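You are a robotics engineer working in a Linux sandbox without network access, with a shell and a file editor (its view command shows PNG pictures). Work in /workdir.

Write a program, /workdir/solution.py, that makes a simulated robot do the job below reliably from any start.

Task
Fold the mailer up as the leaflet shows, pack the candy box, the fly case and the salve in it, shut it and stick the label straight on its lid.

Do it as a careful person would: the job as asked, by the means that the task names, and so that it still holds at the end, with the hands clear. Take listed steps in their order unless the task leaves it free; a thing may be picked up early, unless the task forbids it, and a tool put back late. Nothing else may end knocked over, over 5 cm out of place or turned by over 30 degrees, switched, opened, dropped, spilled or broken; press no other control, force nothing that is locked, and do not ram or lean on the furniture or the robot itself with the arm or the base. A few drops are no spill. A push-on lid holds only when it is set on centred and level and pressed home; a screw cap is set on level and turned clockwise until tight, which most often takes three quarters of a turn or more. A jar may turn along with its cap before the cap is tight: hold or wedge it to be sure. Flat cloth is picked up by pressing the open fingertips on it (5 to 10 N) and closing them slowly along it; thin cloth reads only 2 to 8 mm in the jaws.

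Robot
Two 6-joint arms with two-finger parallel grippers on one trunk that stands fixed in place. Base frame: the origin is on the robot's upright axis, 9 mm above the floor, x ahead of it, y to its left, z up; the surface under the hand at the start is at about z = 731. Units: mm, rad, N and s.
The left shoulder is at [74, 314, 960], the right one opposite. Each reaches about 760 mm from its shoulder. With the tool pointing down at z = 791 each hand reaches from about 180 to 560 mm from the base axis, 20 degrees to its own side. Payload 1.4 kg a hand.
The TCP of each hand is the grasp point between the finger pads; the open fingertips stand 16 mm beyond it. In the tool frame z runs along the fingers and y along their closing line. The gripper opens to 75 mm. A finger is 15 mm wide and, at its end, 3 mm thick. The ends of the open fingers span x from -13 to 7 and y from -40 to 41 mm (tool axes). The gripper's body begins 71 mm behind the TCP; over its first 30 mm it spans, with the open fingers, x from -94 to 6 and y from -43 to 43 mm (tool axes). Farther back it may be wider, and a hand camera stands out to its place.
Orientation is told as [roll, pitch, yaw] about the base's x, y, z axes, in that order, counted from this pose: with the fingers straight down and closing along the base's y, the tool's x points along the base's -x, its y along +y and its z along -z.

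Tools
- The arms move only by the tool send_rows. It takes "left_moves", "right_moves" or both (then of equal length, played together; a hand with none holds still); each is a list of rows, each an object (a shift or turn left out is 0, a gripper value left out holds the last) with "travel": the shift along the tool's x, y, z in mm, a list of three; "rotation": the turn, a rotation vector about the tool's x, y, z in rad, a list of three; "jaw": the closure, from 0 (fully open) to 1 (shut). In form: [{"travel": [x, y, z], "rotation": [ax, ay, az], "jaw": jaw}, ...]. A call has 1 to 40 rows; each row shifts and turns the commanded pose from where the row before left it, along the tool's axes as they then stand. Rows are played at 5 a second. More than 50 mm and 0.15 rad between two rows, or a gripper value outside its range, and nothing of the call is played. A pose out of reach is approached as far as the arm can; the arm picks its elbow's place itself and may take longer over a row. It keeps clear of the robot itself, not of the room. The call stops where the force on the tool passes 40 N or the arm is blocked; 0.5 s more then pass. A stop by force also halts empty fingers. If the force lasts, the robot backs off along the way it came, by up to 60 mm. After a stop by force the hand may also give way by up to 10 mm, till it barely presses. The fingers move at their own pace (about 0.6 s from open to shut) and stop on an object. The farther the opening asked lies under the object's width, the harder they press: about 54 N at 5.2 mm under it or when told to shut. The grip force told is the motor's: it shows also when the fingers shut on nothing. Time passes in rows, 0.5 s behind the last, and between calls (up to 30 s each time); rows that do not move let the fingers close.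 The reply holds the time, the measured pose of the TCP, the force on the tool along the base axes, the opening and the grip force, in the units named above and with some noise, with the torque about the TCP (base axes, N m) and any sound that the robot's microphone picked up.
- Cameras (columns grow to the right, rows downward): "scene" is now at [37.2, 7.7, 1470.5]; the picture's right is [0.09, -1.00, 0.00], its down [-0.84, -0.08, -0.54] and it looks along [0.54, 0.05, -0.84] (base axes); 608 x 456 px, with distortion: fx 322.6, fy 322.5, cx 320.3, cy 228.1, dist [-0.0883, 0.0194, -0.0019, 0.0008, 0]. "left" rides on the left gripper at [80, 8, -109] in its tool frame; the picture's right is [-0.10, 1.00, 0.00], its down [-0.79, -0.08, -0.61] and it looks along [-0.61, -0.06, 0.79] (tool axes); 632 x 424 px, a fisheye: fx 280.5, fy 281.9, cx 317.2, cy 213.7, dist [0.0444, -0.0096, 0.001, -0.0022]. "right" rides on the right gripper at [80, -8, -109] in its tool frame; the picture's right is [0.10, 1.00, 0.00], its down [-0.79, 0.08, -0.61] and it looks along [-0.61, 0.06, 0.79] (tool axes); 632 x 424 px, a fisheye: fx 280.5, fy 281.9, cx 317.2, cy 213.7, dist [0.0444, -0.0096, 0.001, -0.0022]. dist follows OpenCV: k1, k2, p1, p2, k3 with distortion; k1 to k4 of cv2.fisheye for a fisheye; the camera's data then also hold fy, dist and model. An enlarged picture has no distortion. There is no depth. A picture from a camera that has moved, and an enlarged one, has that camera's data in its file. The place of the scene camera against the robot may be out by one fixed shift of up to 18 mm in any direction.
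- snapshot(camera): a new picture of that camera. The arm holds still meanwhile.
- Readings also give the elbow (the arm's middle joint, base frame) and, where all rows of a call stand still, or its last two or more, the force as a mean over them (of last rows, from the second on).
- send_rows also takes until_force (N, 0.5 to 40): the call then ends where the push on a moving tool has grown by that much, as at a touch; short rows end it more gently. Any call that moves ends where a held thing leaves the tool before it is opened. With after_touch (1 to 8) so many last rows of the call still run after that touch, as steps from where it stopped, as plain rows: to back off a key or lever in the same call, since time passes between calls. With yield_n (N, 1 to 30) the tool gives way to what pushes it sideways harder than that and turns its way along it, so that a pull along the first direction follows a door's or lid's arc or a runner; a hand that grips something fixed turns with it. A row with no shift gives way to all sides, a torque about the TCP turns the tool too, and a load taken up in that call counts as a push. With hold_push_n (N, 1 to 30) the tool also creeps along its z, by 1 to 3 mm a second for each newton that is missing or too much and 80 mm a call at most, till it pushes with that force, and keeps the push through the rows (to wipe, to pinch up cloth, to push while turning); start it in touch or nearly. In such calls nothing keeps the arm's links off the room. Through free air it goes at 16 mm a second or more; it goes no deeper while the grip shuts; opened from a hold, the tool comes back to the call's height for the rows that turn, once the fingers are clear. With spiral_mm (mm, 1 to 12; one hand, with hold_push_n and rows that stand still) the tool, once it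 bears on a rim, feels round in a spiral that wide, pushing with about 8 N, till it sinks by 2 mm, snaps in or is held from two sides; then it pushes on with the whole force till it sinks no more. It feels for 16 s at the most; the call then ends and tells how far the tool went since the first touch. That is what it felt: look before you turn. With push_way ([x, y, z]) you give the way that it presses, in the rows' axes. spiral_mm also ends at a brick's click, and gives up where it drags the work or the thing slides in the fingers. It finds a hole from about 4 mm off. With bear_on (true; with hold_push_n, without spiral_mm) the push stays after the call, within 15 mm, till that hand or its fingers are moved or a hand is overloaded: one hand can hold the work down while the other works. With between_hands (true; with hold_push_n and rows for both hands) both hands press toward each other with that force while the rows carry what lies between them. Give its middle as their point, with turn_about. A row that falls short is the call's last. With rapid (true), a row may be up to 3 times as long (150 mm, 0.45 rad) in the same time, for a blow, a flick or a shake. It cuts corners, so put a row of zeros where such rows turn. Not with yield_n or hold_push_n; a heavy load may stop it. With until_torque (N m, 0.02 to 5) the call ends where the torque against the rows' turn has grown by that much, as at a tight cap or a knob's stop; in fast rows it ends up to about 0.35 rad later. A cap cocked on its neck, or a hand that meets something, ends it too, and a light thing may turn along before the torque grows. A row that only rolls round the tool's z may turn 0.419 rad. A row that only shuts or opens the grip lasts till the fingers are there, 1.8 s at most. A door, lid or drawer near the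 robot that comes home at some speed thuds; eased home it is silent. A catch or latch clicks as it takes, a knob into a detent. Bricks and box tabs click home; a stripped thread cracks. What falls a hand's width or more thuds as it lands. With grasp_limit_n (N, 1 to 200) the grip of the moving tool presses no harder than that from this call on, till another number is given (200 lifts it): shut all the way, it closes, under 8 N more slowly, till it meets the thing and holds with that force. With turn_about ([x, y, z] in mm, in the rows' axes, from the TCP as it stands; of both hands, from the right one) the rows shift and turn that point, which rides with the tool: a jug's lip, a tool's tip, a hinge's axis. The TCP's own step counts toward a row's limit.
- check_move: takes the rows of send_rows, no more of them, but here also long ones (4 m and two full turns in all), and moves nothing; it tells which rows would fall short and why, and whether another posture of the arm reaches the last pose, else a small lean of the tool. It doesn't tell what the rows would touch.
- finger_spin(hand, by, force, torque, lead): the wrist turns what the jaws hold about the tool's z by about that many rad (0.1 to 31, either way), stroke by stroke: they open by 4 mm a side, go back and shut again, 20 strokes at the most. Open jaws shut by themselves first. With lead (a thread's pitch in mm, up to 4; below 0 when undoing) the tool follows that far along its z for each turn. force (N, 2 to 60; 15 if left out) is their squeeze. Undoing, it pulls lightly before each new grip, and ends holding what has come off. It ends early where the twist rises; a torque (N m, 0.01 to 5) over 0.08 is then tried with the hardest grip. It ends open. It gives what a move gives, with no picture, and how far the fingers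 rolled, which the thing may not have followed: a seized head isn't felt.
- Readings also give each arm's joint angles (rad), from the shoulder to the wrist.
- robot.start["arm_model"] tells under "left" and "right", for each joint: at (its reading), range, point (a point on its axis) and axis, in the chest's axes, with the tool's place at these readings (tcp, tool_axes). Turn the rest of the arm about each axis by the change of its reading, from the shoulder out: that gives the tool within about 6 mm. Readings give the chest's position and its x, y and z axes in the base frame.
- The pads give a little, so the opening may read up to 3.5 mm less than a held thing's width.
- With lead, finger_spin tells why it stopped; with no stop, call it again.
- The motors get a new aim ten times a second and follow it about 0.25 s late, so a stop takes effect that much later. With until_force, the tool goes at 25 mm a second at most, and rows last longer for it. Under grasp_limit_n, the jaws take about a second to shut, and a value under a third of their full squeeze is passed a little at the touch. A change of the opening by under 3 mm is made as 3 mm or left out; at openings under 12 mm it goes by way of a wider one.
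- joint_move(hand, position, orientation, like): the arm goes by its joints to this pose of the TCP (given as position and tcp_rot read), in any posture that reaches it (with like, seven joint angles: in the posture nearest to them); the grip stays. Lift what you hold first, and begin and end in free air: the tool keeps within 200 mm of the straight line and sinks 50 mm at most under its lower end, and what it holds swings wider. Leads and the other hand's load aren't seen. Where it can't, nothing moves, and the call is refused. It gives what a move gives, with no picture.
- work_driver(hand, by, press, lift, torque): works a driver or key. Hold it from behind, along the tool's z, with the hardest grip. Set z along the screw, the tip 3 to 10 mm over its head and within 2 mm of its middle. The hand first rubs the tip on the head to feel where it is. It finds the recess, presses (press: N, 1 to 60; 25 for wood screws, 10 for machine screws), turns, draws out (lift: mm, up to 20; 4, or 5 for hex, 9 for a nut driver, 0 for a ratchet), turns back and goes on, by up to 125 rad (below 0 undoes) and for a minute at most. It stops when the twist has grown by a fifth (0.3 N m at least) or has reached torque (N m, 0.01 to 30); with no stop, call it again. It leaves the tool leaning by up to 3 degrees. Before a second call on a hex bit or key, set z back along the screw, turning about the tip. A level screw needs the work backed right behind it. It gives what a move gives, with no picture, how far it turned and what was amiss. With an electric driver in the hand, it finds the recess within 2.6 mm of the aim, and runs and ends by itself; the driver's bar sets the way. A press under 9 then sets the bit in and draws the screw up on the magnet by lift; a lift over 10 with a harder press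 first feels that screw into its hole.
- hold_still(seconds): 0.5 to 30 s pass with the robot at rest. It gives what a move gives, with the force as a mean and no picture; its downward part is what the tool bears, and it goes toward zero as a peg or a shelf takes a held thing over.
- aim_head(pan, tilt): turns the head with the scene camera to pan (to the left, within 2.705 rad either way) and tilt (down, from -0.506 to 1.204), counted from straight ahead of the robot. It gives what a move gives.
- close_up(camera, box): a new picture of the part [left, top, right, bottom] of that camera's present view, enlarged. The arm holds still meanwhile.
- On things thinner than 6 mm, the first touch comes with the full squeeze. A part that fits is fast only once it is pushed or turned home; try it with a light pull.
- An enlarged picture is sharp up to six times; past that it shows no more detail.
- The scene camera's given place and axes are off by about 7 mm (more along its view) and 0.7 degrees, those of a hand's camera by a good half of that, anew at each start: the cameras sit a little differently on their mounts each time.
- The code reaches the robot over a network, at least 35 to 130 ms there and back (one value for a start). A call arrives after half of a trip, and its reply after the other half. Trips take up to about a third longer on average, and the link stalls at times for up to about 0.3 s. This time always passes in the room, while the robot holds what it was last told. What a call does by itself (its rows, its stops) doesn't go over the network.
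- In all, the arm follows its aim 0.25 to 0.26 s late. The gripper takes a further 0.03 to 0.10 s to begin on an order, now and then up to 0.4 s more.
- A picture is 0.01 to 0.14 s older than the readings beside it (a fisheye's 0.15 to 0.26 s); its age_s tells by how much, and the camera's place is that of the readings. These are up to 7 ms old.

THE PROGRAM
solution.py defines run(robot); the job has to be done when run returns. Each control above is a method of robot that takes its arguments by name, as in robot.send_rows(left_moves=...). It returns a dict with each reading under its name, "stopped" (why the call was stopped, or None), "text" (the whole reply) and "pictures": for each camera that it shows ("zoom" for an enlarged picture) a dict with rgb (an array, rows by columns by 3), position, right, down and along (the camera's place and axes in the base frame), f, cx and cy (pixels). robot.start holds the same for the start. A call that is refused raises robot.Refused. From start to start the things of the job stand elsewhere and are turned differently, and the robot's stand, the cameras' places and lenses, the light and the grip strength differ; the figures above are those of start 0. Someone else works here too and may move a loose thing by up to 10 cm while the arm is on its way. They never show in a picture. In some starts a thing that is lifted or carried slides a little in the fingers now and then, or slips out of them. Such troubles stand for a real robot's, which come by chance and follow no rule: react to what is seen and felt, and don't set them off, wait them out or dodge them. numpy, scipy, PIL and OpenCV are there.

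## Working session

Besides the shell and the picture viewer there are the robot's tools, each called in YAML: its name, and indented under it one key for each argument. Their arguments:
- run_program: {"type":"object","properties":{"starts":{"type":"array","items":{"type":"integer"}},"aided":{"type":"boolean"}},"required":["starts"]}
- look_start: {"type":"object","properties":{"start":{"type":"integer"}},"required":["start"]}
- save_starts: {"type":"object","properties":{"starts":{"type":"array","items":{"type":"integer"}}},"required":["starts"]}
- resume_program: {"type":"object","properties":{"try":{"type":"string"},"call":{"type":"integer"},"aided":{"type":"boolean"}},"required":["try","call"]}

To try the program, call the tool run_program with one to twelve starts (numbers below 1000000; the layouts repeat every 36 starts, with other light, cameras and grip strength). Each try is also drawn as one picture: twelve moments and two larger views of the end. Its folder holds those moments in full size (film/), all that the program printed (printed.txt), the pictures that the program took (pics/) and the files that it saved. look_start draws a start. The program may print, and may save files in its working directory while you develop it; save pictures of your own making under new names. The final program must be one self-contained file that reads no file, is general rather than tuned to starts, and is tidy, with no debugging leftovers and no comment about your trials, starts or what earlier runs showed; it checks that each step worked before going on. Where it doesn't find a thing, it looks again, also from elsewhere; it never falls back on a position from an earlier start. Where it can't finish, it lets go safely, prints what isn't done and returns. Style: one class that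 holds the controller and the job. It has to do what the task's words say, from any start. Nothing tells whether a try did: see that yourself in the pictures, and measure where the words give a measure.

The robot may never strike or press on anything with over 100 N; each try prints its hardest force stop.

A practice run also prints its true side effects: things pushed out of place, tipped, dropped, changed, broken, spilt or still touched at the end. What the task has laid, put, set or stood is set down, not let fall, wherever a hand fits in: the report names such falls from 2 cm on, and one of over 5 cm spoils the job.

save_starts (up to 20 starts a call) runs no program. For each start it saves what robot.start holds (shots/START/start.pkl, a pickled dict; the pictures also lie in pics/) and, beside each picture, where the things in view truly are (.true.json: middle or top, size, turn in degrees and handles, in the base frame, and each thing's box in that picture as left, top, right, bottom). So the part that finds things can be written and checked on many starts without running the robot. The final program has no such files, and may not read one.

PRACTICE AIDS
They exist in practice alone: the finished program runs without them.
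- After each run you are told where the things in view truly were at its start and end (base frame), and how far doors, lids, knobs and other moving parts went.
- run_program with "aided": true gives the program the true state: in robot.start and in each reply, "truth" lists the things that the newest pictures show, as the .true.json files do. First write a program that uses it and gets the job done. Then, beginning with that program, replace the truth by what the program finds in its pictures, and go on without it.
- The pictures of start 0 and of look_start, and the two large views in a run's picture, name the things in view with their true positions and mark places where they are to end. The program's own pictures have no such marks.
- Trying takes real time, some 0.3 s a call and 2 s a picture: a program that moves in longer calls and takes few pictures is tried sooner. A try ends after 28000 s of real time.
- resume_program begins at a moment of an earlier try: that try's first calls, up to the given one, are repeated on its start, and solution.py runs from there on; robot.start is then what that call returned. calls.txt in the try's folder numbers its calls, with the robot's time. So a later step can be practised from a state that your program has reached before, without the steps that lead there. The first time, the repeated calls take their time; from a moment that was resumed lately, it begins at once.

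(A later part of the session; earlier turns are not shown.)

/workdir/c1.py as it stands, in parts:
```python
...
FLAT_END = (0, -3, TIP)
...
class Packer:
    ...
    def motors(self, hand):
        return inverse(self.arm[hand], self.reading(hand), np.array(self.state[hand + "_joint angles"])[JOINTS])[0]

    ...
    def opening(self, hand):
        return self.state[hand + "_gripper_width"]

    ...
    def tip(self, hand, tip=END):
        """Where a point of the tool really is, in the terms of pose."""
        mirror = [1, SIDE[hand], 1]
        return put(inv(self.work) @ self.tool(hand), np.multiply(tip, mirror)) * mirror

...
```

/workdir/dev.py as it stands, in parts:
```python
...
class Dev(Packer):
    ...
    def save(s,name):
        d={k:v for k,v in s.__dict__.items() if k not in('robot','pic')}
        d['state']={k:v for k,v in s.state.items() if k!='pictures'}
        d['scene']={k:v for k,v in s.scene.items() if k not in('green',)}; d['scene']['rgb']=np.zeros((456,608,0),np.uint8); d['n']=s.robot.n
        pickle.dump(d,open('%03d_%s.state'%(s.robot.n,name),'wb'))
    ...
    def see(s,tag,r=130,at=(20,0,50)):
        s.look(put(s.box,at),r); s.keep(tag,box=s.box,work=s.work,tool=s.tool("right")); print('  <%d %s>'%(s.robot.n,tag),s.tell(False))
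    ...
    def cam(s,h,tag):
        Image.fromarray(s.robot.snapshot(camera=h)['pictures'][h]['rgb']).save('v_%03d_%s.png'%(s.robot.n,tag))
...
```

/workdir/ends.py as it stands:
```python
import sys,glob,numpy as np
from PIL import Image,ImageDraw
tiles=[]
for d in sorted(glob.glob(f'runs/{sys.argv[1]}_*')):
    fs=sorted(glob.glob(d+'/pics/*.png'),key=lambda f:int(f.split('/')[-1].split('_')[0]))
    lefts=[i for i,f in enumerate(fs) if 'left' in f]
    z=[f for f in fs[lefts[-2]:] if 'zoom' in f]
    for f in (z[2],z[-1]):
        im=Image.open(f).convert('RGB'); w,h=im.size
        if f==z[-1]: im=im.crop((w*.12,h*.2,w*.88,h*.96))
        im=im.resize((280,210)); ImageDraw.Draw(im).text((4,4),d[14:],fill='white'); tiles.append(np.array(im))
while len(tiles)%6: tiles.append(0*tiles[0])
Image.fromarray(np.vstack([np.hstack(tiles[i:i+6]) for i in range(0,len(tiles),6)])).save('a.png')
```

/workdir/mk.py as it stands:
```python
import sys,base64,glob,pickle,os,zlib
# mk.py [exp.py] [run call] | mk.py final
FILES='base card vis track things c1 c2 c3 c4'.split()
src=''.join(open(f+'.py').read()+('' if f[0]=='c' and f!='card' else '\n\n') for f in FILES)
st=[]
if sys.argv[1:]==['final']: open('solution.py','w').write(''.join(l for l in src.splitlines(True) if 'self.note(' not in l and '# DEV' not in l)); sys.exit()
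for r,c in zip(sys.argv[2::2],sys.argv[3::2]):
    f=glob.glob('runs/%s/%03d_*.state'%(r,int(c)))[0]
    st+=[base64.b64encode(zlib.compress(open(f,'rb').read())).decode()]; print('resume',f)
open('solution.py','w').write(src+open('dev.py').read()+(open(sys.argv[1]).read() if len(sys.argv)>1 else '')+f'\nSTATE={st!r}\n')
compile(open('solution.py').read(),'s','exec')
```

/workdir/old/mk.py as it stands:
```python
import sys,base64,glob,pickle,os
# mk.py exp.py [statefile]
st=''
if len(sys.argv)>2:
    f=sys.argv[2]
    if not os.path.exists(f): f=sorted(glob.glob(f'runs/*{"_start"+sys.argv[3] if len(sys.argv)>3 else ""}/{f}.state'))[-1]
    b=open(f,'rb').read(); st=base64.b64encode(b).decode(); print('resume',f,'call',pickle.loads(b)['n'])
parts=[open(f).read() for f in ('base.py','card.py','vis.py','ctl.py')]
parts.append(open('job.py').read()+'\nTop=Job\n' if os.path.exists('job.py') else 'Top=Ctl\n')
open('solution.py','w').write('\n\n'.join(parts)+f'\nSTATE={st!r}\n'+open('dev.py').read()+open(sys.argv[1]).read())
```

View /workdir/a.png

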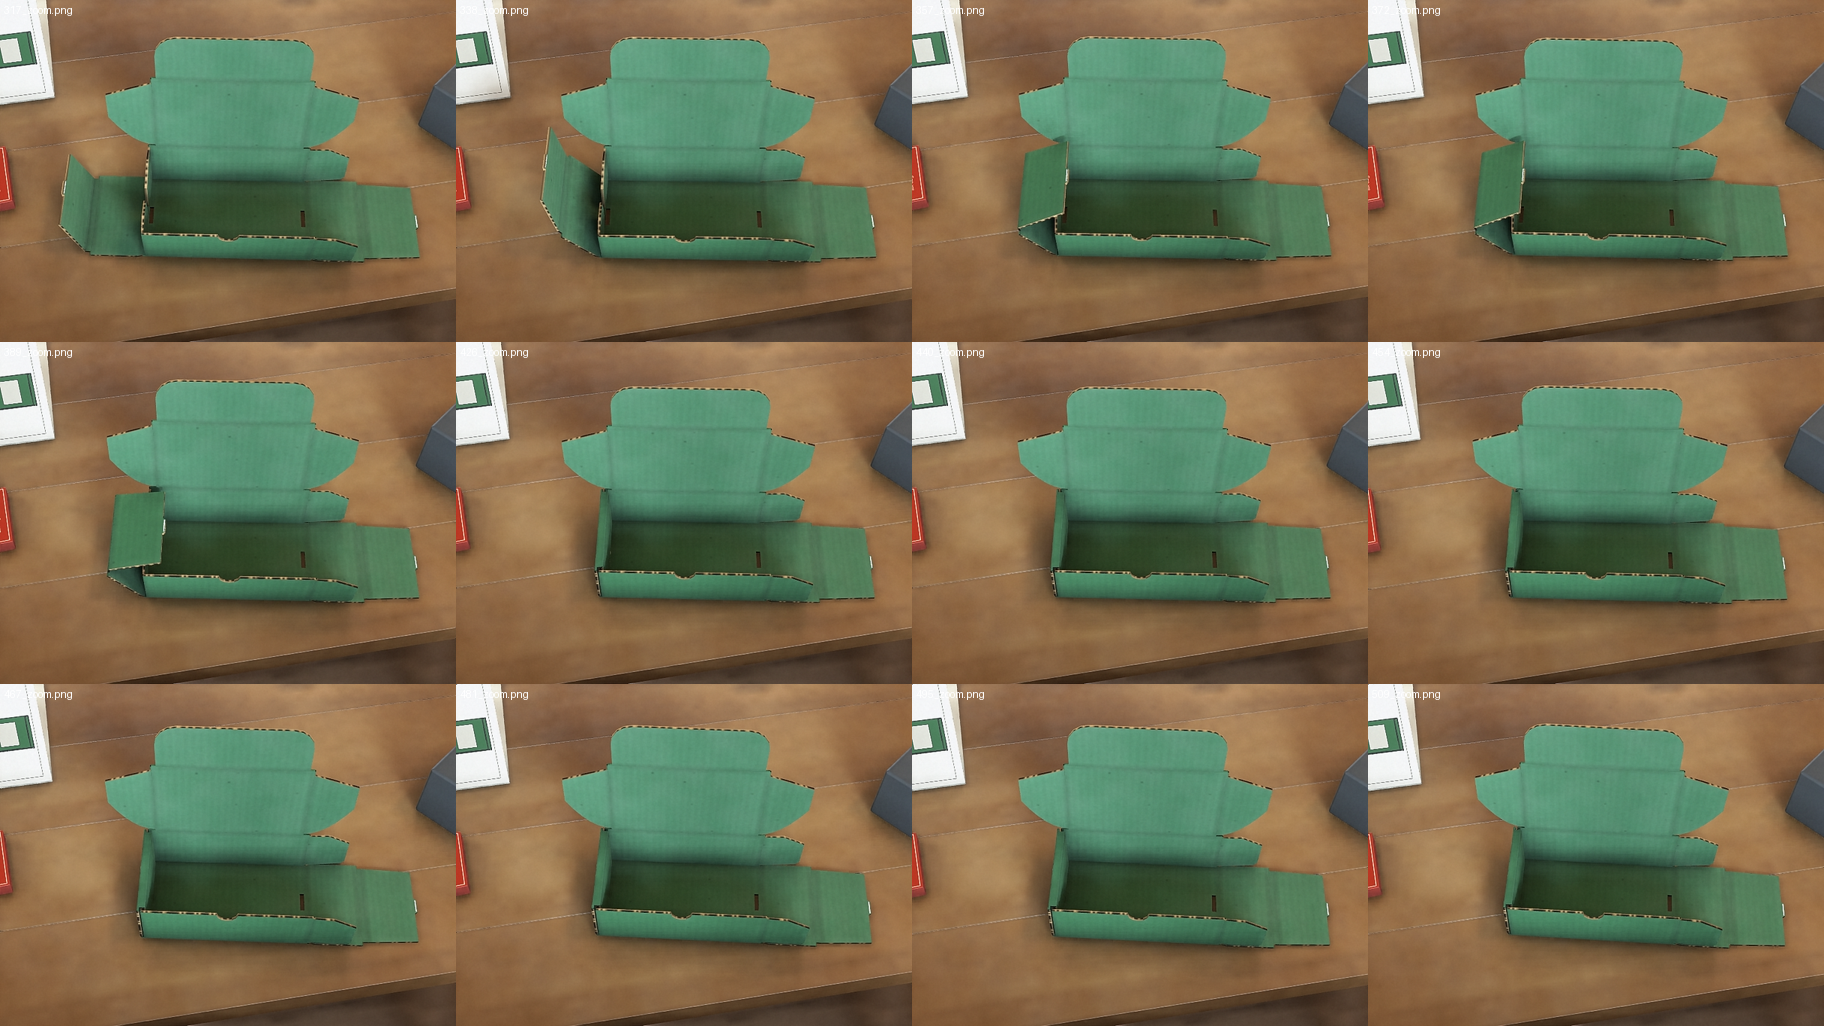

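```bash
cd /workdir && cat dev.py; cat lg.sh; cat sub.py; sed -n 1895,1930p solution.py; grep -n "FLAT_END\|^END\|^TIP" solution.py | head; ls runs/118_start1355/film
```

```text
import pickle, time, base64, traceback, zlib, sys
from PIL import Image
np.set_printoptions(precision=1,suppress=True,linewidth=200)
SHORT={'mailer front wall':'F','mailer back wall':'B','mailer lid':'lid','mailer tuck flap':'tuck'}
for _a,_b in (('left','L'),('right','R')):
    SHORT.update({f'mailer {_a} front ear':_b+'fe',f'mailer {_a} back ear':_b+'be',f'mailer {_a} outer wall':_b+'o',f'mailer {_a} wall top':_b+'t',f'mailer {_a} inner wall':_b+'i',f'mailer {_a} lid wing':_b+'w'})
LONG={'F':'front','B':'back','lid':'lid','tuck':'tuck',**{a+k:b+' '+v for a,b in (('L','left'),('R','right')) for k,v in dict(fe='front ear',be='back ear',w='wing',o='outer',t='top',i='inner').items()}}
class Quit(Exception): pass
class Count:
    def __init__(s,robot,n): s.r=robot; s.n=n; s.start=s.last=robot.start; s.Refused=robot.Refused
    def __getattr__(s,k):
        def f(**kw):
            s.n+=1
            try: s.last=getattr(s.r,k)(**kw)
            except s.Refused as e: print('  REFUSED',s.n,k,str(e)[:200]); raise
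            if s.last.get('stopped'): print('  STOP',s.n,[f.name+':%d'%f.lineno for f in traceback.extract_stack()[-6:-2]],s.last['stopped'][:120])
            for l in s.last.get('text','').split('\n') if k in('send_rows','hold_still','joint_move') else ():
                if not l.startswith(('left_','right_','left joints','right joints','clock','chest','head','stopped','truth','stops so')): print('  !',s.n,l[:200])
            return s.last
        return f
class Dev(Packer):
    def note(s,*a): print('  #',*a)
    def save(s,name):
        d={k:v for k,v in s.__dict__.items() if k not in('robot','pic')}
        d['state']={k:v for k,v in s.state.items() if k!='pictures'}
        d['scene']={k:v for k,v in s.scene.items() if k not in('green',)}; d['scene']['rgb']=np.zeros((456,608,0),np.uint8); d['n']=s.robot.n
        pickle.dump(d,open('%03d_%s.state'%(s.robot.n,name),'wb'))
    def look(s,*a):
        s.pic=Packer.look(s,*a); s.truth={t['name']:t for t in s.robot.last.get('truth',[])}; return s.pic
    def keep(s,tag,**more):
        p={k:v for k,v in s.pic.items() if k not in('green','rgb')}; name='v_%03d_%s'%(s.robot.n,tag)
        Image.fromarray(s.pic['rgb']).save(name+'.png'); pickle.dump(dict(pic=p,truth=s.truth,**more),open(name+'.pkl','wb'))
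    def tell(s,est=True):
        old=s.__dict__.setdefault('told',{}); out=[]; m=s.truth.get('mailer')
        for k,v in SHORT.items():
            e=s.folds[LONG[v]]; t=s.truth[k]['now'] if k in s.truth else None
            if t is None:
                if est and abs(e-old.get(v+'e',0))>6: out.append('%s~%.0f'%(v,e)); old[v+'e']=e
            elif abs(t-old.get(v,0))>1.5 or (est and abs(e-t)>9): out.append('%s=%.0f'%(v,t)+est*('~%.0f'%e)); old[v]=t; old[v+'e']=e
        if m:
            T=frame([*m['centre'][:2],0],turn(UP,m['yaw']+90))
            if not hasattr(s,'W'): s.W=s.box@inv(T)
            D=inv(s.W@T)@s.box; out.append('| err %.0f,%.0f,%.1f'%(*D[:2,3],heading(D))+(' tilt%.0f'%m['tilt'])*(m['tilt']>1))
        return ' '.join(out)+est*(' at %.0f,%.0f,%.0f'%(*s.box[:2,3],heading(s.box)))
    def survey(s,expected):
        before=dict(box=s.box,folds=dict(s.folds),expected=expected,locked=set(s.locked)); tag=s.__dict__.pop('tag','look') if sys._getframe(1).f_code.co_name!='pack' else 'mid'
        try: Packer.survey(s,expected)
        finally:
            s.keep(tag,before=before,box=s.box,folds=s.folds); print('[%d %s] %.0fs'%(s.robot.n,tag,s.robot.last.get('clock',s.state['clock'])),s.tell())
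        s.save(tag)
        if tag in STOP_AT: raise Quit(tag)
    def attempt(s,expected,step,*a):
        s.tag=step.__name__+''.join('_'+str(x)[0] for x in a if not isinstance(x,np.ndarray)); Packer.attempt(s,expected,step,*a)
    def see(s,tag,r=130,at=(20,0,50)):
        s.look(put(s.box,at),r); s.keep(tag,box=s.box,work=s.work,tool=s.tool("right")); print('  <%d %s>'%(s.robot.n,tag),s.tell(False))
    def hand_view(s,h):
        s.pic=Packer.hand_view(s,h); s.keep('hand_'+h[0],tool=s.tool(h),feeder=s.feeder,box=s.box); return s.pic
    def cam(s,h,tag):
        Image.fromarray(s.robot.snapshot(camera=h)['pictures'][h]['rgb']).save('v_%03d_%s.png'%(s.robot.n,tag))
    def rep(s,h,tag='',off=(0,0,16)):
        m=np.array([1,SIDE[h],1]); f=lambda v:','.join('%.0f'%x for x in v*m); t=put(inv(s.work)@s.tool(h),off)
        return ' '.join([tag+h[0].upper(),f(t),'e',f(t-put(inv(s.work)@s.goal[h],off)),'F',f(np.array(s.state[h+'_wrist_force'])),'w%.1f'%s.state[h+'_gripper_width']])
    def play(s,plan,*a,**k):
        Packer.play(s,plan,*a,**k)
        f=sys._getframe()
        while f.f_code.co_name in('play','move','go','come','sweep','bend','press','hold'): f=f.f_back
        t={t['name']:t for t in s.state.get('truth',[])}; old=s.__dict__.setdefault('told2',{}); new={v:t[k]['now'] for k,v in SHORT.items() if k in t}
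        if 'mailer' in t: new.update(zip(('x','y','z','yaw','tilt'),(*t['mailer']['centre'],t['mailer']['yaw']+90,t['mailer']['tilt'])))
        new={k:v for k,v in new.items() if abs(v-old.get(k,0))>1.4}; old.update(new)
        open('trace.txt','a').write('%d %s:%d %s | %s\n'%(s.robot.n,f.f_code.co_name,f.f_lineno-f.f_code.co_firstlineno,'  '.join(s.rep(h) for h in plan),' '.join('%s=%.0f'%kv for kv in new.items())))
STOP_AT=()
def run(robot):
    if STATE:
        j=Dev(Count(robot,0)) if 'arm_model' in robot.start else Dev.__new__(Dev)
        j.__dict__.update(min((pickle.loads(zlib.decompress(base64.b64decode(x))) for x in STATE),key=lambda d:abs(d['state']['clock']-robot.start['clock'])+np.abs(np.subtract(d['state']['left_position'],robot.start['left_position'])).sum())); j.robot=Count(robot,j.n)
    else: j=Dev(Count(robot,0))
    try: exp(j)
    except Exception as e: print('EXC',repr(e),[(f.name,f.lineno) for f in traceback.extract_tb(e.__traceback__)][1:])
    print(' '*3000)
def exp(j): j.do_job()
#!/bin/bash
# lg.sh run start [from call] [to call]: compact log
grep -v -e '^ *$' -e 'stops so far' runs/$1_start$2/printed.txt | sed -e 's/ | err \(-\?[0-2]\),\(-\?[0-2]\),-\?[01]\.[0-9]//' -e 's/ [0-9]*s / /' -e 's/hand out of reach, approached as far as the arm can: row [0-9]* //' -e 's/  ! \([0-9]*\) heard: /!\1 /' | awk -v a=${3:-0} -v b=${4:-99999} '/^\[/{n=substr($1,2)+0} n>=a&&n<=b' | cut -c1-170
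def sub(f,*pairs):
    s=open(f).read()
    for a,b in zip(pairs[::2],pairs[1::2]):
        assert s.count(a)==1,(f,a,s.count(a))
        s=s.replace(a,b)
    open(f,'w').write(s)
def method(f,name,text):
    import re
    s=open(f).read()
    m=re.search(r'^( *)def %s\(.*?(?=\n\n+\1\S|\n\n\n|\n*\Z)'%name,s,re.S|re.M)
    open(f,'w').write(s[:m.start()]+text.strip('\n')+s[m.end():])
    # The whole job

    def prepare(self):
        self.find_blank()
        self.find_room()
        for hand in HANDS:
            if not any(self.calibrate(hand) for _ in range(3)):
                raise RuntimeError(f"the {hand} hand's camera does not make out the blank")
        self.recentre()
        self.find_room()
        self.feeder = self.find("label")
        self.place_blank()

    def fold_up(self):
        self.fold_walls()
        self.fold_side("left")
        self.place_box(FOR_EARS)
        self.fold_side("right")

    def do_job(self):
        stages = {"laying the blank ready": self.prepare, "folding it up": self.fold_up, "packing": self.pack_all,
                  "shutting the lid": self.shut, "sticking the label on": self.label}
        try:
            for name in list(stages):
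                stages[name]()
                del stages[name]
        except Exception as trouble:
            print(f"Stopped, as {trouble}. Not done: {', '.join(stages)}.")
            with suppress(RuntimeError, self.robot.Refused):
                self.let_go()
        else:
            print("The mailer is folded, packed, shut and labelled.")


def run(robot):
    Packer(robot).do_job()
104:TIP = 16.0
600:END = (0, 0, TIP)
601:FLAT_END = (0, -3, TIP)
1194:            self.go(hand, [(-25, edge + 5, 25), (-25, edge + 4.5, 6)], tip=FLAT_END, speed=80)
1195:            self.go(hand, (-25, edge + 3.5, -0.5), tip=FLAT_END, speed=20, push=(0, 0, -1))
1196:            self.go(hand, (-25, edge, -0.5), tip=FLAT_END, speed=6, push=(0, -7, 0))
1199:            self.go(hand, path, np.outer(angles, (0, -0.2, 0)), FLAT_END, 50, push, rest=8)
1200:            self.go(hand, [(-25, *polar(hinge, 50, length + d, 2)) for d in (0, 20)], (0, -10, 0), FLAT_END, 60)
1206:        self.go(hand, [(-10, y, z) for y, z in path], (0, 0, 24), FLAT_END, 70, push, rest=17)
00_0s.png
01_24s.png
02_66s.png
03_80s.png
04_114s.png
05_194s.png
06_284s.png
07_440s.png
08_516s.png
09_603s.png
10_745s.png
11_845s.png
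```

```bash
cd /workdir && ls old/v115 && for f in base card vis track things c1 c2 c3 c4; do cmp $f.py old/v115/$f.py; done; cat > e.py <<'E'
STOP_AT=('raise_inner_r',)
_go=Dev.go
def go(s,hand,*a,**k):
    _go(s,hand,*a,**k)
    f=sys._getframe(1)
    if f.f_code.co_name=='raise_inner' and k.get('speed') in (20,6,80):
        t=s.tip(hand,FLAT_END)
        print('   tip',s.robot.n,hand,np.round(t,1),'F',s.state[hand+'_wrist_force'],'q',np.round(s.motors(hand),3).tolist(),'want',np.round(s.q[hand],3).tolist(),'w',s.opening(hand))
        if hand=='right':
            s.cam(hand,'edge'); s.see('edge',45,(-25,-213,10))
Dev.go=go
E
python3 mk.py e.py && python3 ends.py 118
```

```text
base.py
c1.py
c2.py
c3.py
c4.py
card.py
solution.py
things.py
track.py
vis.py
```

run_program:
  starts: [1355]
  aided: true

```text
start 1355: the program ran to its end; ended at 755 s after 427 calls; force stops 0; side effects: none; picture: runs/119_start1355/film.png
truly, at the start (base frame, mm): mailer middle [459.0, -22.0, 749.0], turned -72.0 degrees; candy box middle [525.0, 254.0, 756.0], turned 19.0 degrees; mailer inside top [463.0, -21.0, 751.0], turned -72.0 degrees; fly case middle [348.0, 304.0, 756.0], turned 93.0 degrees; salve middle [494.0, 386.0, 756.0], turned 110.0 degrees; label middle [599.0, -354.0, 823.0], turned -39.0 degrees; mailer front wall middle [383.0, -47.0, 749.0], turned to 0.0 degrees (shut 90.0, open 0.0); mailer left front ear middle [349.0, 60.0, 749.0], turned to -0.0 degrees (shut 90.0, open 0.0); mailer right front ear middle [419.0, -154.0, 749.0], turned to -0.0 degrees (shut 90.0, open 0.0); mailer left inner wall middle [401.0, 155.0, 749.0], turned to -0.0 degrees (shut 90.0, open 0.0); mailer left wall top middle [411.0, 125.0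, 749.0], turned to -0.0 degrees (shut 90.0, open 0.0); mailer left outer wall middle [421.0, 94.0, 749.0], turned to -0.0 degrees (shut 90.0, open 0.0); mailer right outer wall middle [497.0, -139.0, 749.0], turned to -0.0 degrees (shut 90.0, open 0.0); mailer right wall top middle [507.0, -169.0, 749.0], turned to -0.0 degrees (shut 90.0, open 0.0); mailer left back ear middle [499.0, 109.0, 749.0], turned to 0.0 degrees (shut 90.0, open 0.0); mailer back wall middle [536.0, 3.0, 749.0], turned to -0.0 degrees (shut 90.0, open 0.0)
truly, at the end (base frame, mm): mailer middle [440.0, 3.0, 749.0], turned -82.0 degrees; candy box middle [487.0, 272.0, 756.0], turned 18.0 degrees; mailer inside top [444.0, 3.0, 751.0], turned -82.0 degrees; fly case middle [348.0, 304.0, 756.0], turned 93.0 degrees; salve middle [494.0, 386.0, 756.0], turned 110.0 degrees; label middle [599.0, -354.0, 823.0], turned -39.0 degrees; mailer right inner wall middle [462.0, -161.0, 779.0], turned to 63.7 degrees (shut 90.0, open 0.0); mailer right front ear middle [403.0, -116.0, 777.0], turned to -0.3 degrees (shut 90.0, open 0.0); mailer left lid wing middle [480.0, 112.0, 857.0], turned to -0.5 degrees (shut 90.0, open 0.0); mailer right wall top middle [461.0, -151.0, 751.0], turned to 10.4 degrees (shut 90.0, open 0.0); mailer left wall top middle [428.0, 92.0, 807.0], turned to 87.7 degrees (shut 90.0, open 0.0); mailer left front ear middle [399.0, 88.0, 777.0], turned to 89.4 degrees (shut 90.0, open 0.0); mailer left outer wall middle [428.0, 95.0, 778.0], turned to 89.5 degrees (shut 90.0, open 0.0); mailer right lid wing middle [507.0, -92.0, 857.0], turned to 1.3 degrees (shut 90.0, open 0.0); mailer left inner wall middle [429.0, 88.0, 779.0], turned to 91.6 degrees (shut 90.0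, open 0.0); mailer right outer wall middle [457.0, -119.0, 750.0], turned to 0.8 degrees (shut 90.0, open 0.0)
truly, parts that move: mailer front wall turns from 90 (shut) to 0 (open) degrees: 0 at the start, 0 to 142 on the way, 88.4 at the end; mailer left front ear turns from 90 (shut) to 0 (open) degrees: -0 at the start, -15 to 151.8 on the way, 89.4 at the end; mailer right front ear turns from 90 (shut) to 0 (open) degrees: -0 at the start, -15 to -0 on the way, -0.3 at the end; mailer left inner wall turns from 90 (shut) to 0 (open) degrees: -0 at the start, -8.5 to 122.5 on the way, 91.6 at the end; mailer left wall top turns from 90 (shut) to 0 (open) degrees: -0 at the start, -0 to 92.4 on the way, 87.7 at the end; mailer left outer wall turns from 90 (shut) to 0 (open) degrees: -0 at the start, -0 to 90.6 on the way, 89.5 at the end; mailer right outer wall turns from 90 (shut) to 0 (open) degrees: -0 at the start, -0 to 5.7 on the way, 0.8 at the end; mailer right wall top turns from 90 (shut) to 0 (open) degrees: -0 at the start, -0 to 24.1 on the way, 10.4 at the end
```

```bash
cd /workdir && cp old/v115/solution.py solution.py && md5sum solution.py && ./lg.sh 119 1355 | cut -c1-260; grep "tip " runs/119_start1355/printed.txt | cut -c1-260; grep raise_inner runs/119_start1355/trace.txt | tail -30; ls runs/119_start1355 | grep edge
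```

```text
77d64d00cb3d9b9a1a2b278b05748d09  solution.py
[39 look] at 455,-6,18
  # left cal 10 [-1.3 -0.2  0.8 -0.3] 0.55 0.3
[71 look] at 455,-6,18
  # right cal 10 [-0.2  0.3  0.3  0.1] 1.85 0.0
  # recentre [-15.1 -18.3 -10.4] [  4.  -16.1 -13.4]
  # drag candy box [505.3 251.1] [-40  20] (0, 0, 20)
[91 drag_c] at 440,-24,18
  # stroke left 0 22 (50, 25, 12)
  # stroke right 0 18 (50, 25, 12)
[109 slide] at 445,-20,4
   tip 114 left [-27.7 217.8   4.9] F [-0.3, 0.1, 0.7] q [0.244, 0.739, 1.677, 0.668, 1.578, 0.333] want [0.244, 0.738, 1.673, 0.666, 1.583, 0.328] w 0.0
   tip 115 left [-30.9 220.5  -1.4] F [-4.4, 2.8, 5.8] q [0.246, 0.749, 1.692, 0.644, 1.578, 0.334] want [0.247, 0.754, 1.676, 0.648, 1.583, 0.33] w 0.0
   tip 116 left [-30.  213.9  -1.3] F [-6.1, 9.5, 3.1] q [0.259, 0.762, 1.664, 0.658, 1.562, 0.35] want [0.262, 0.756, 1.668, 0.648, 1.574, 0.343] w 0.0
[122 raise_inner_l] Lt=3~-0 at 445,-21,4
   tip 127 left [-26.6 217.7   5. ] F [-0.6, -0.7, 1.2] q [0.245, 0.74, 1.674, 0.667, 1.579, 0.333] want [0.245, 0.738, 1.672, 0.667, 1.583, 0.328] w 0.0
   tip 128 left [-25.4 219.   -0.2] F [1.1, 1.7, 7.4] q [0.246, 0.752, 1.683, 0.646, 1.579, 0.333] want [0.247, 0.754, 1.675, 0.648, 1.583, 0.33] w 0.0
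   tip 129 left [-29.6 214.3  -0.5] F [-5.2, 10.0, -0.3] q [0.258, 0.76, 1.661, 0.661, 1.56, 0.349] want [0.262, 0.757, 1.667, 0.649, 1.574, 0.343] w 0.0
[135 raise_inner_l] Lt=11~0 Li=65~78 at 445,-21,4
  # first -22 20
[148 crease_wall_-] F~23 Lt=11~0 Li=65~78 at 443,-25,4
  # first 50 20
[161 crease_wall_1] B~20 Lt=12~0 Li=65~77 at 441,-22,4
[186 bend_front] F~85 Lt=12~0 Li=65~77 | err -3,0,-0.4 tilt20 at 443,-22,4
[203 lift_back] B~36 Lt=11~0 Li=65~77 at 439,-18,6
[228 bend_back] B~87 Lbe~-9 Lt=11~-0 Li=64~76 Rbe~-8 at 435,-24,5
[247 fold_ear_l_1] B~75 Lbe~93 Lt=8~-0 at 434,-24,6
[266 fold_ear_l_-] Lfe=88~81 Rbe~-0 at 434,-24,6
[280 nudge_walls_l] B~87 at 434,-25,6
[299 pull_side_l] Lo=50~50 Lt=10~0 Li=19~31 at 433,-25,6
[317 roll_side_l] Lo=52~51 Lt=28~45 Li=68~53 at 433,-25,6
[331 nudge_walls_l] Lt=28~45 Li=68~53 at 434,-25,6
[348 crease_top_l] Lt=53~47 Li=64~73 at 434,-26,6
  STOP 362 ['go:2031', 'go:914', 'move:784', 'play:2011'] stopped in row 8 (left hand): the held thing left the tool; the commanded pose is now the measured one
!381 click
[389 seat_tab_l] Lfe=89~83 Lbe~81 Lo~91 Lt=80~92 Li~98 Rbe=-8~-0 at 433,-25,6
[398 press_top_l_1] Lt=90~93 at 434,-25,6
[405 shift] Lbe~90 Lo=90~90 Lt=88~90 Li=92~90 at 421,0,8
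   tip 410 right [-24.5 215.5   5.2] F [-1.1, -0.6, 1.5] q [0.202, 0.762, 1.613, 0.674, 1.546, 0.108] want [0.199, 0.759, 1.614, 0.676, 1.55, 0.1] w 0.0
  <412 edge> F=88 B=88 Lbe=89
   tip 413 right [-26.4 215.2  -3.3] F [0.2, 0.0, 0.9] q [0.205, 0.778, 1.624, 0.652, 1.547, 0.109] want [0.201, 0.773, 1.62, 0.657, 1.551, 0.102] w 0.0
  <415 edge>
   tip 416 right [-27.1 211.8  -3.5] F [-0.4, -7.1, 1.0] q [0.215, 0.775, 1.629, 0.645, 1.528, 0.119] want [0.217, 0.773, 1.618, 0.657, 1.542, 0.116] w 0.0
  <418 edge>
[424 raise_inner_r] Rt=10~0 Ri=64~76 at 421,0,8
Stopped, as raise_inner_r. Not done: folding it up, packing, shutting the lid, sticking the label on.
   tip 114 left [-27.7 217.8   4.9] F [-0.3, 0.1, 0.7] q [0.244, 0.739, 1.677, 0.668, 1.578, 0.333] want [0.244, 0.738, 1.673, 0.666, 1.583, 0.328] w 0.0
   tip 115 left [-30.9 220.5  -1.4] F [-4.4, 2.8, 5.8] q [0.246, 0.749, 1.692, 0.644, 1.578, 0.334] want [0.247, 0.754, 1.676, 0.648, 1.583, 0.33] w 0.0
   tip 116 left [-30.  213.9  -1.3] F [-6.1, 9.5, 3.1] q [0.259, 0.762, 1.664, 0.658, 1.562, 0.35] want [0.262, 0.756, 1.668, 0.648, 1.574, 0.343] w 0.0
   tip 127 left [-26.6 217.7   5. ] F [-0.6, -0.7, 1.2] q [0.245, 0.74, 1.674, 0.667, 1.579, 0.333] want [0.245, 0.738, 1.672, 0.667, 1.583, 0.328] w 0.0
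   tip 128 left [-25.4 219.   -0.2] F [1.1, 1.7, 7.4] q [0.246, 0.752, 1.683, 0.646, 1.579, 0.333] want [0.247, 0.754, 1.675, 0.648, 1.583, 0.33] w 0.0
   tip 129 left [-29.6 214.3  -0.5] F [-5.2, 10.0, -0.3] q [0.258, 0.76, 1.661, 0.661, 1.56, 0.349] want [0.262, 0.757, 1.667, 0.649, 1.574, 0.343] w 0.0
   tip 410 right [-24.5 215.5   5.2] F [-1.1, -0.6, 1.5] q [0.202, 0.762, 1.613, 0.674, 1.546, 0.108] want [0.199, 0.759, 1.614, 0.676, 1.55, 0.1] w 0.0
   tip 413 right [-26.4 215.2  -3.3] F [0.2, 0.0, 0.9] q [0.205, 0.778, 1.624, 0.652, 1.547, 0.109] want [0.201, 0.773, 1.62, 0.657, 1.551, 0.102] w 0.0
   tip 416 right [-27.1 211.8  -3.5] F [-0.4, -7.1, 1.0] q [0.215, 0.775, 1.629, 0.645, 1.528, 0.119] want [0.217, 0.773, 1.618, 0.657, 1.542, 0.116] w 0.0
110 raise_inner:6 R -4,38,101 e 2,0,-2 F -2,1,1 w0.0 | 
111 raise_inner:6 R 1,-0,15 e 1,-0,-0 F 0,-0,1 w0.0 | 
113 raise_inner:7 L -20,219,122 e 5,-1,2 F -6,2,-0 w0.0 | 
114 raise_inner:10 L -28,221,5 e -3,-0,-1 F -0,0,1 w0.0 | 
115 raise_inner:11 L -31,223,-1 e -6,3,-1 F -4,3,6 w0.0 | 
116 raise_inner:12 L -30,217,-1 e -5,0,-1 F -6,10,3 w0.0 | 
117 raise_inner:15 L -25,162,41 e 0,-34,-7 F -2,0,0 w0.0 | Lt=2
118 raise_inner:16 L -29,209,63 e -4,1,-0 F 4,-2,-2 w0.0 | 
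119 raise_inner:22 L -13,116,37 e -3,-9,-4 F -2,2,1 w0.0 | 
120 raise_inner:23 L -28,190,99 e -3,0,-1 F 3,-3,-1 w0.0 | 
123 raise_inner:6 R -6,36,105 e -1,-2,2 F -1,0,0 w0.0 | 
124 raise_inner:6 R 1,-2,15 e 1,-2,0 F 1,1,3 w0.0 | 
126 raise_inner:7 L -25,221,120 e -0,1,0 F -2,1,1 w0.0 | 
127 raise_inner:10 L -27,221,5 e -2,-0,-1 F -1,-1,1 w0.0 | 
128 raise_inner:11 L -25,222,-0 e -0,2,0 F 1,2,7 w0.0 | 
129 raise_inner:12 L -30,217,-1 e -5,1,-0 F -5,10,-0 w0.0 | Li=2
130 raise_inner:15 L -28,187,49 e -3,-9,1 F -4,6,4 w0.0 | Lt=25 Li=39
131 raise_inner:16 L -27,212,62 e -2,3,-1 F -2,1,-1 w0.0 | Lt=9 Li=17
132 raise_inner:22 L -13,123,37 e -3,-2,-4 F -2,3,2 w0.0 | Lo=2 Lt=25 Li=117
133 raise_inner:23 L -27,191,97 e -2,1,-3 F 4,-2,-1 w0.0 | Lt=11 Li=65
406 raise_inner:4 L -29,49,108 e 0,1,1 F -1,0,0 w0.0 | 
407 raise_inner:4 L -9,33,13 e -1,0,-2 F -2,2,2 w0.0 | 
409 raise_inner:7 R -28,217,120 e -3,-3,0 F -7,2,-1 w0.0 | 
410 raise_inner:10 R -25,219,5 e 0,-2,-1 F -1,1,2 w0.0 | 
413 raise_inner:11 R -26,218,-3 e -1,-2,-3 F 0,-0,1 w0.0 | 
416 raise_inner:12 R -27,215,-3 e -2,-2,-3 F -0,7,1 w0.0 | 
419 raise_inner:15 R -29,193,46 e -4,-3,-3 F -1,6,1 w0.0 | Rt=24 Ri=29
420 raise_inner:16 R -27,212,61 e -2,3,-3 F 2,-1,-3 w0.0 | Rt=8 Ri=10
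421 raise_inner:22 R -13,124,34 e -3,-1,-7 F -2,3,1 w0.0 | Rt=23 Ri=115
422 raise_inner:23 R -28,191,96 e -3,1,-4 F 5,-2,-1 w0.0 | Rt=10 Ri=64
v_411_edge.png
v_412_edge.pkl
v_412_edge.png
v_414_edge.png
v_415_edge.pkl
v_415_edge.png
v_417_edge.png
v_418_edge.pkl
v_418_edge.png
```

View /workdir/a.png

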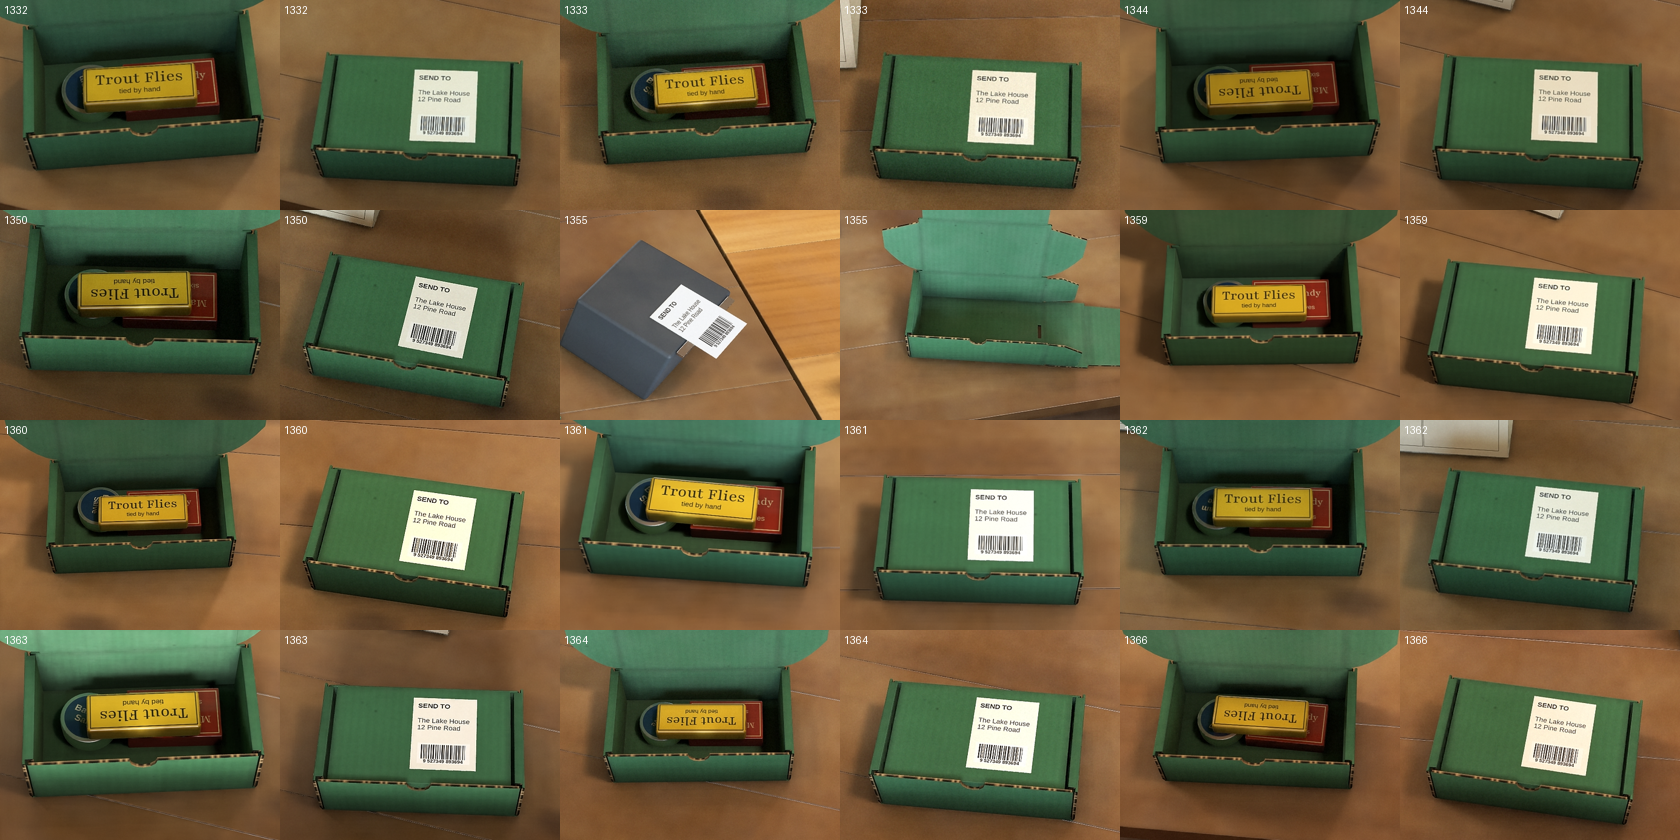

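```bash
cd /workdir && grep -h " cal " runs/1[01][0-9]_start*/printed.txt runs/09[0-9]_start*/printed.txt | awk '{print $(NF-1)}' | sort -n | awk '{a[NR]=$1} END{print NR, "median",a[int(NR/2)],"p90",a[int(NR*.9)],"top:"; for(i=NR-14;i<=NR;i++) printf "%s ",a[i]; print ""}'
grep -H " cal " runs/1[01][0-9]_start*/printed.txt runs/09[0-9]_start*/printed.txt | awk '$(NF-1)>1.1' | cut -c1-110
cat > solution.py <<'E'
import numpy as np
from PIL import Image
def run(robot):
    s=robot.start
    def rep(s,t): print(t,s['right_position'],s['right_wrist_force'],s['right_tcp_rot'])
    def shot(t):
        Image.fromarray(robot.close_up(camera='right',box=[230,130,410,290])['pictures']['zoom']['rgb']).save('z_%s.png'%t)
    rep(s,'landed'); shot('a')
    Image.fromarray(robot.snapshot(camera='right')['pictures']['right']['rgb']).save('z_whole.png')
    Image.fromarray(robot.close_up(camera='scene',box=[370,190,450,250])['pictures']['zoom']['rgb']).save('z_scene.png')
    for k in range(6):
        rep(robot.send_rows(right_moves=[{'travel':[0,0,3]},{}]),'down %d'%(3*k+3))
    shot('b')
    Image.fromarray(robot.close_up(camera='scene',box=[370,190,450,250])['pictures']['zoom']['rgb']).save('z_scene2.png')
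    raise SystemError('probe only')
E
```

```text
244 median 0.54 p90 0.97 top:
1.13 1.23 1.31 1.36 1.39 1.56 1.57 1.80 1.85 1.87 1.87 1.88 1.94 2.57 3.06 
runs/106_start1211/printed.txt:  # right cal 10 [-0.1  0.2  0.6 -0.2] 1.36 0.1
runs/108_start1251/printed.txt:  # left cal 10 [-1.3 -0.4  1.  -0.2] 1.13 0.2
runs/115_start1314/printed.txt:  # left cal 10 [-0.9 -0.4  0.3  0.6] 1.56 0.3
runs/115_start1319/printed.txt:  # right cal 10 [-0.1  0.3  0.3  0.1] 1.57 0.1
runs/119_start1355/printed.txt:  # right cal 10 [-0.2  0.3  0.3  0.1] 1.85 0.0
runs/090_start12/printed.txt:  # right cal 10 [-0.3 -0.2  0.9 -0.4] 1.87 0.1
runs/090_start23/printed.txt:  # left cal 10 [-1.1  0.1  0.8  0.1] 1.23 0.5
runs/090_start23/printed.txt:  # right cal 10 [-0.2  0.3  0.5 -0. ] 1.87 0.1
runs/090_start3/printed.txt:  # right cal 10 [-0.5 -0.4  1.1 -0.7] 1.31 0.0
runs/091_start16/printed.txt:  # left cal 10 [-2.5 -1.2  0.6 -0.5] 3.06 0.5
runs/091_start16/printed.txt:  # left cal 9 [-2.3 -0.7  0.5 -0.2] 1.39 0.2
runs/091_start23/printed.txt:  # right cal 10 [-0.4  0.1  0.4  0.2] 1.88 0.0
runs/092_start23/printed.txt:  # right cal 10 [-0.4  0.2  0.5  0.1] 1.80 0.1
runs/093_start23/printed.txt:  # right cal 10 [-0.3  0.1  0.3  0.2] 1.94 0.1
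runs/094_start64/printed.txt:  # right cal 10 [-0.6 -0.2  0.7 -0.1] 2.57 0.0
```

resume_program:
  try: "118_start1355"
  call: 400
  aided: true

```text
start 1355: the program crashed; ended at 696 s after 11 calls; force stops 0; side effects: gift mailer is still touched; picture: runs/120_start1355/film.png
truly, at the start (base frame, mm): mailer middle [459.0, -22.0, 749.0], turned -72.0 degrees; candy box middle [525.0, 254.0, 756.0], turned 19.0 degrees; mailer inside top [463.0, -21.0, 751.0], turned -72.0 degrees; fly case middle [348.0, 304.0, 756.0], turned 93.0 degrees; salve middle [494.0, 386.0, 756.0], turned 110.0 degrees; label middle [599.0, -354.0, 823.0], turned -39.0 degrees; mailer front wall middle [383.0, -47.0, 749.0], turned to 0.0 degrees (shut 90.0, open 0.0); mailer left front ear middle [349.0, 60.0, 749.0], turned to -0.0 degrees (shut 90.0, open 0.0); mailer right front ear middle [419.0, -154.0, 749.0], turned to -0.0 degrees (shut 90.0, open 0.0); mailer left inner wall middle [401.0, 155.0, 749.0], turned to -0.0 degrees (shut 90.0, open 0.0); mailer left wall top middle [411.0, 125.0, 749.0], turned to -0.0 degrees (shut 90.0, open 0.0); mailer left outer wall middle [421.0, 94.0, 749.0], turned to -0.0 degrees (shut 90.0, open 0.0); mailer right outer wall middle [497.0, -139.0, 749.0], turned to -0.0 degrees (shut 90.0, open 0.0); mailer right wall top middle [507.0, -169.0, 749.0], turned to -0.0 degrees (shut 90.0, open 0.0); mailer left back ear middle [499.0, 109.0, 749.0], turned to 0.0 degrees (shut 90.0, open 0.0); mailer back wall middle [536.0, 3.0, 749.0], turned to -0.0 degrees (shut 90.0, open 0.0)
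truly, at the end (base frame, mm): mailer middle [465.0, -11.0, 749.0], turned -87.0 degrees; candy box middle [488.0, 272.0, 756.0], turned 19.0 degrees; mailer inside top [469.0, -11.0, 751.0], turned -87.0 degrees; fly case middle [348.0, 304.0, 756.0], turned 93.0 degrees; salve middle [494.0, 386.0, 756.0], turned 110.0 degrees; label middle [599.0, -354.0, 823.0], turned -39.0 degrees; mailer right inner wall middle [474.0, -197.0, 749.0], turned to -0.0 degrees (shut 90.0, open 0.0); mailer left inner wall middle [461.0, 75.0, 779.0], turned to 90.1 degrees (shut 90.0, open 0.0); mailer front wall middle [413.0, -14.0, 778.0], turned to 88.4 degrees (shut 90.0, open 0.0); mailer left front ear middle [431.0, 77.0, 777.0], turned to 89.4 degrees (shut 90.0, open 0.0); mailer left outer wall middle [460.0, 82.0, 778.0], turned to 89.5 degrees (shut 90.0, open 0.0); mailer left wall top middle [460.0, 79.0, 807.0], turned to 89.1 degrees (shut 90.0, open 0.0); mailer left back ear middle [490.0, 80.0, 777.0], turned to 89.4 degrees (shut 90.0, open 0.0); mailer right wall top middle [472.0, -166.0, 749.0], turned to 0.1 degrees (shut 90.0, open 0.0); mailer back wall middle [517.0, -9.0, 778.0], turned to 88.4 degrees (shut 90.0, open 0.0); mailer right outer wall middle [471.0, -134.0, 749.0], turned to 0.1 degrees (shut 90.0, open 0.0)
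truly, parts that move: mailer front wall turns from 90 (shut) to 0 (open) degrees: 0 at the start, 0 to 141.4 on the way, 88.4 at the end; mailer left front ear turns from 90 (shut) to 0 (open) degrees: -0 at the start, -13.7 to 153 on the way, 89.4 at the end; mailer right front ear turns from 90 (shut) to 0 (open) degrees: -0 at the start, -13.7 to -0 on the way, -0.5 at the end; mailer left inner wall turns from 90 (shut) to 0 (open) degrees: -0 at the start, -4.8 to 132.7 on the way, 90.1 at the end; mailer left wall top turns from 90 (shut) to 0 (open) degrees: -0 at the start, -0 to 91.3 on the way, 89.1 at the end; mailer left outer wall turns from 90 (shut) to 0 (open) degrees: -0 at the start, -0 to 90.9 on the way, 89.5 at the end; mailer right outer wall turns from 90 (shut) to 0 (open) degrees: -0 at the start, -0 to 5.6 on the way, 0.1 at the end; mailer right wall top turns from 90 (shut) to 0 (open) degrees: -0 at the start, -0 to 0.1 on the way, 0.1 at the end
landed [449.7, -228.0, 765.0] [0.4, 0.2, 1.8] [0.037, -0.084, 0.012]
down 3 [450.1, -227.7, 763.3] [-0.1, 0.4, 0.9] [0.037, -0.085, 0.012]
down 6 [450.1, -227.3, 762.8] [-0.2, -1.0, 3.9] [0.039, -0.086, 0.012]
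down 9 [450.1, -227.4, 762.5] [-0.3, -0.2, 4.4] [0.039, -0.086, 0.012]
down 12 [450.2, -227.6, 762.2] [0.6, -0.5, 5.3] [0.039, -0.086, 0.012]
down 15 [450.1, -227.2, 761.8] [-1.9, -1.4, 5.8] [0.037, -0.086, 0.012]
down 18 [450.1, -227.5, 761.5] [-2.0, -0.4, 8.6] [0.037, -0.086, 0.012]
Traceback (most recent call last):
  File "solution.py", line 15, in run
    raise SystemError('probe only')
SystemError: probe only
```

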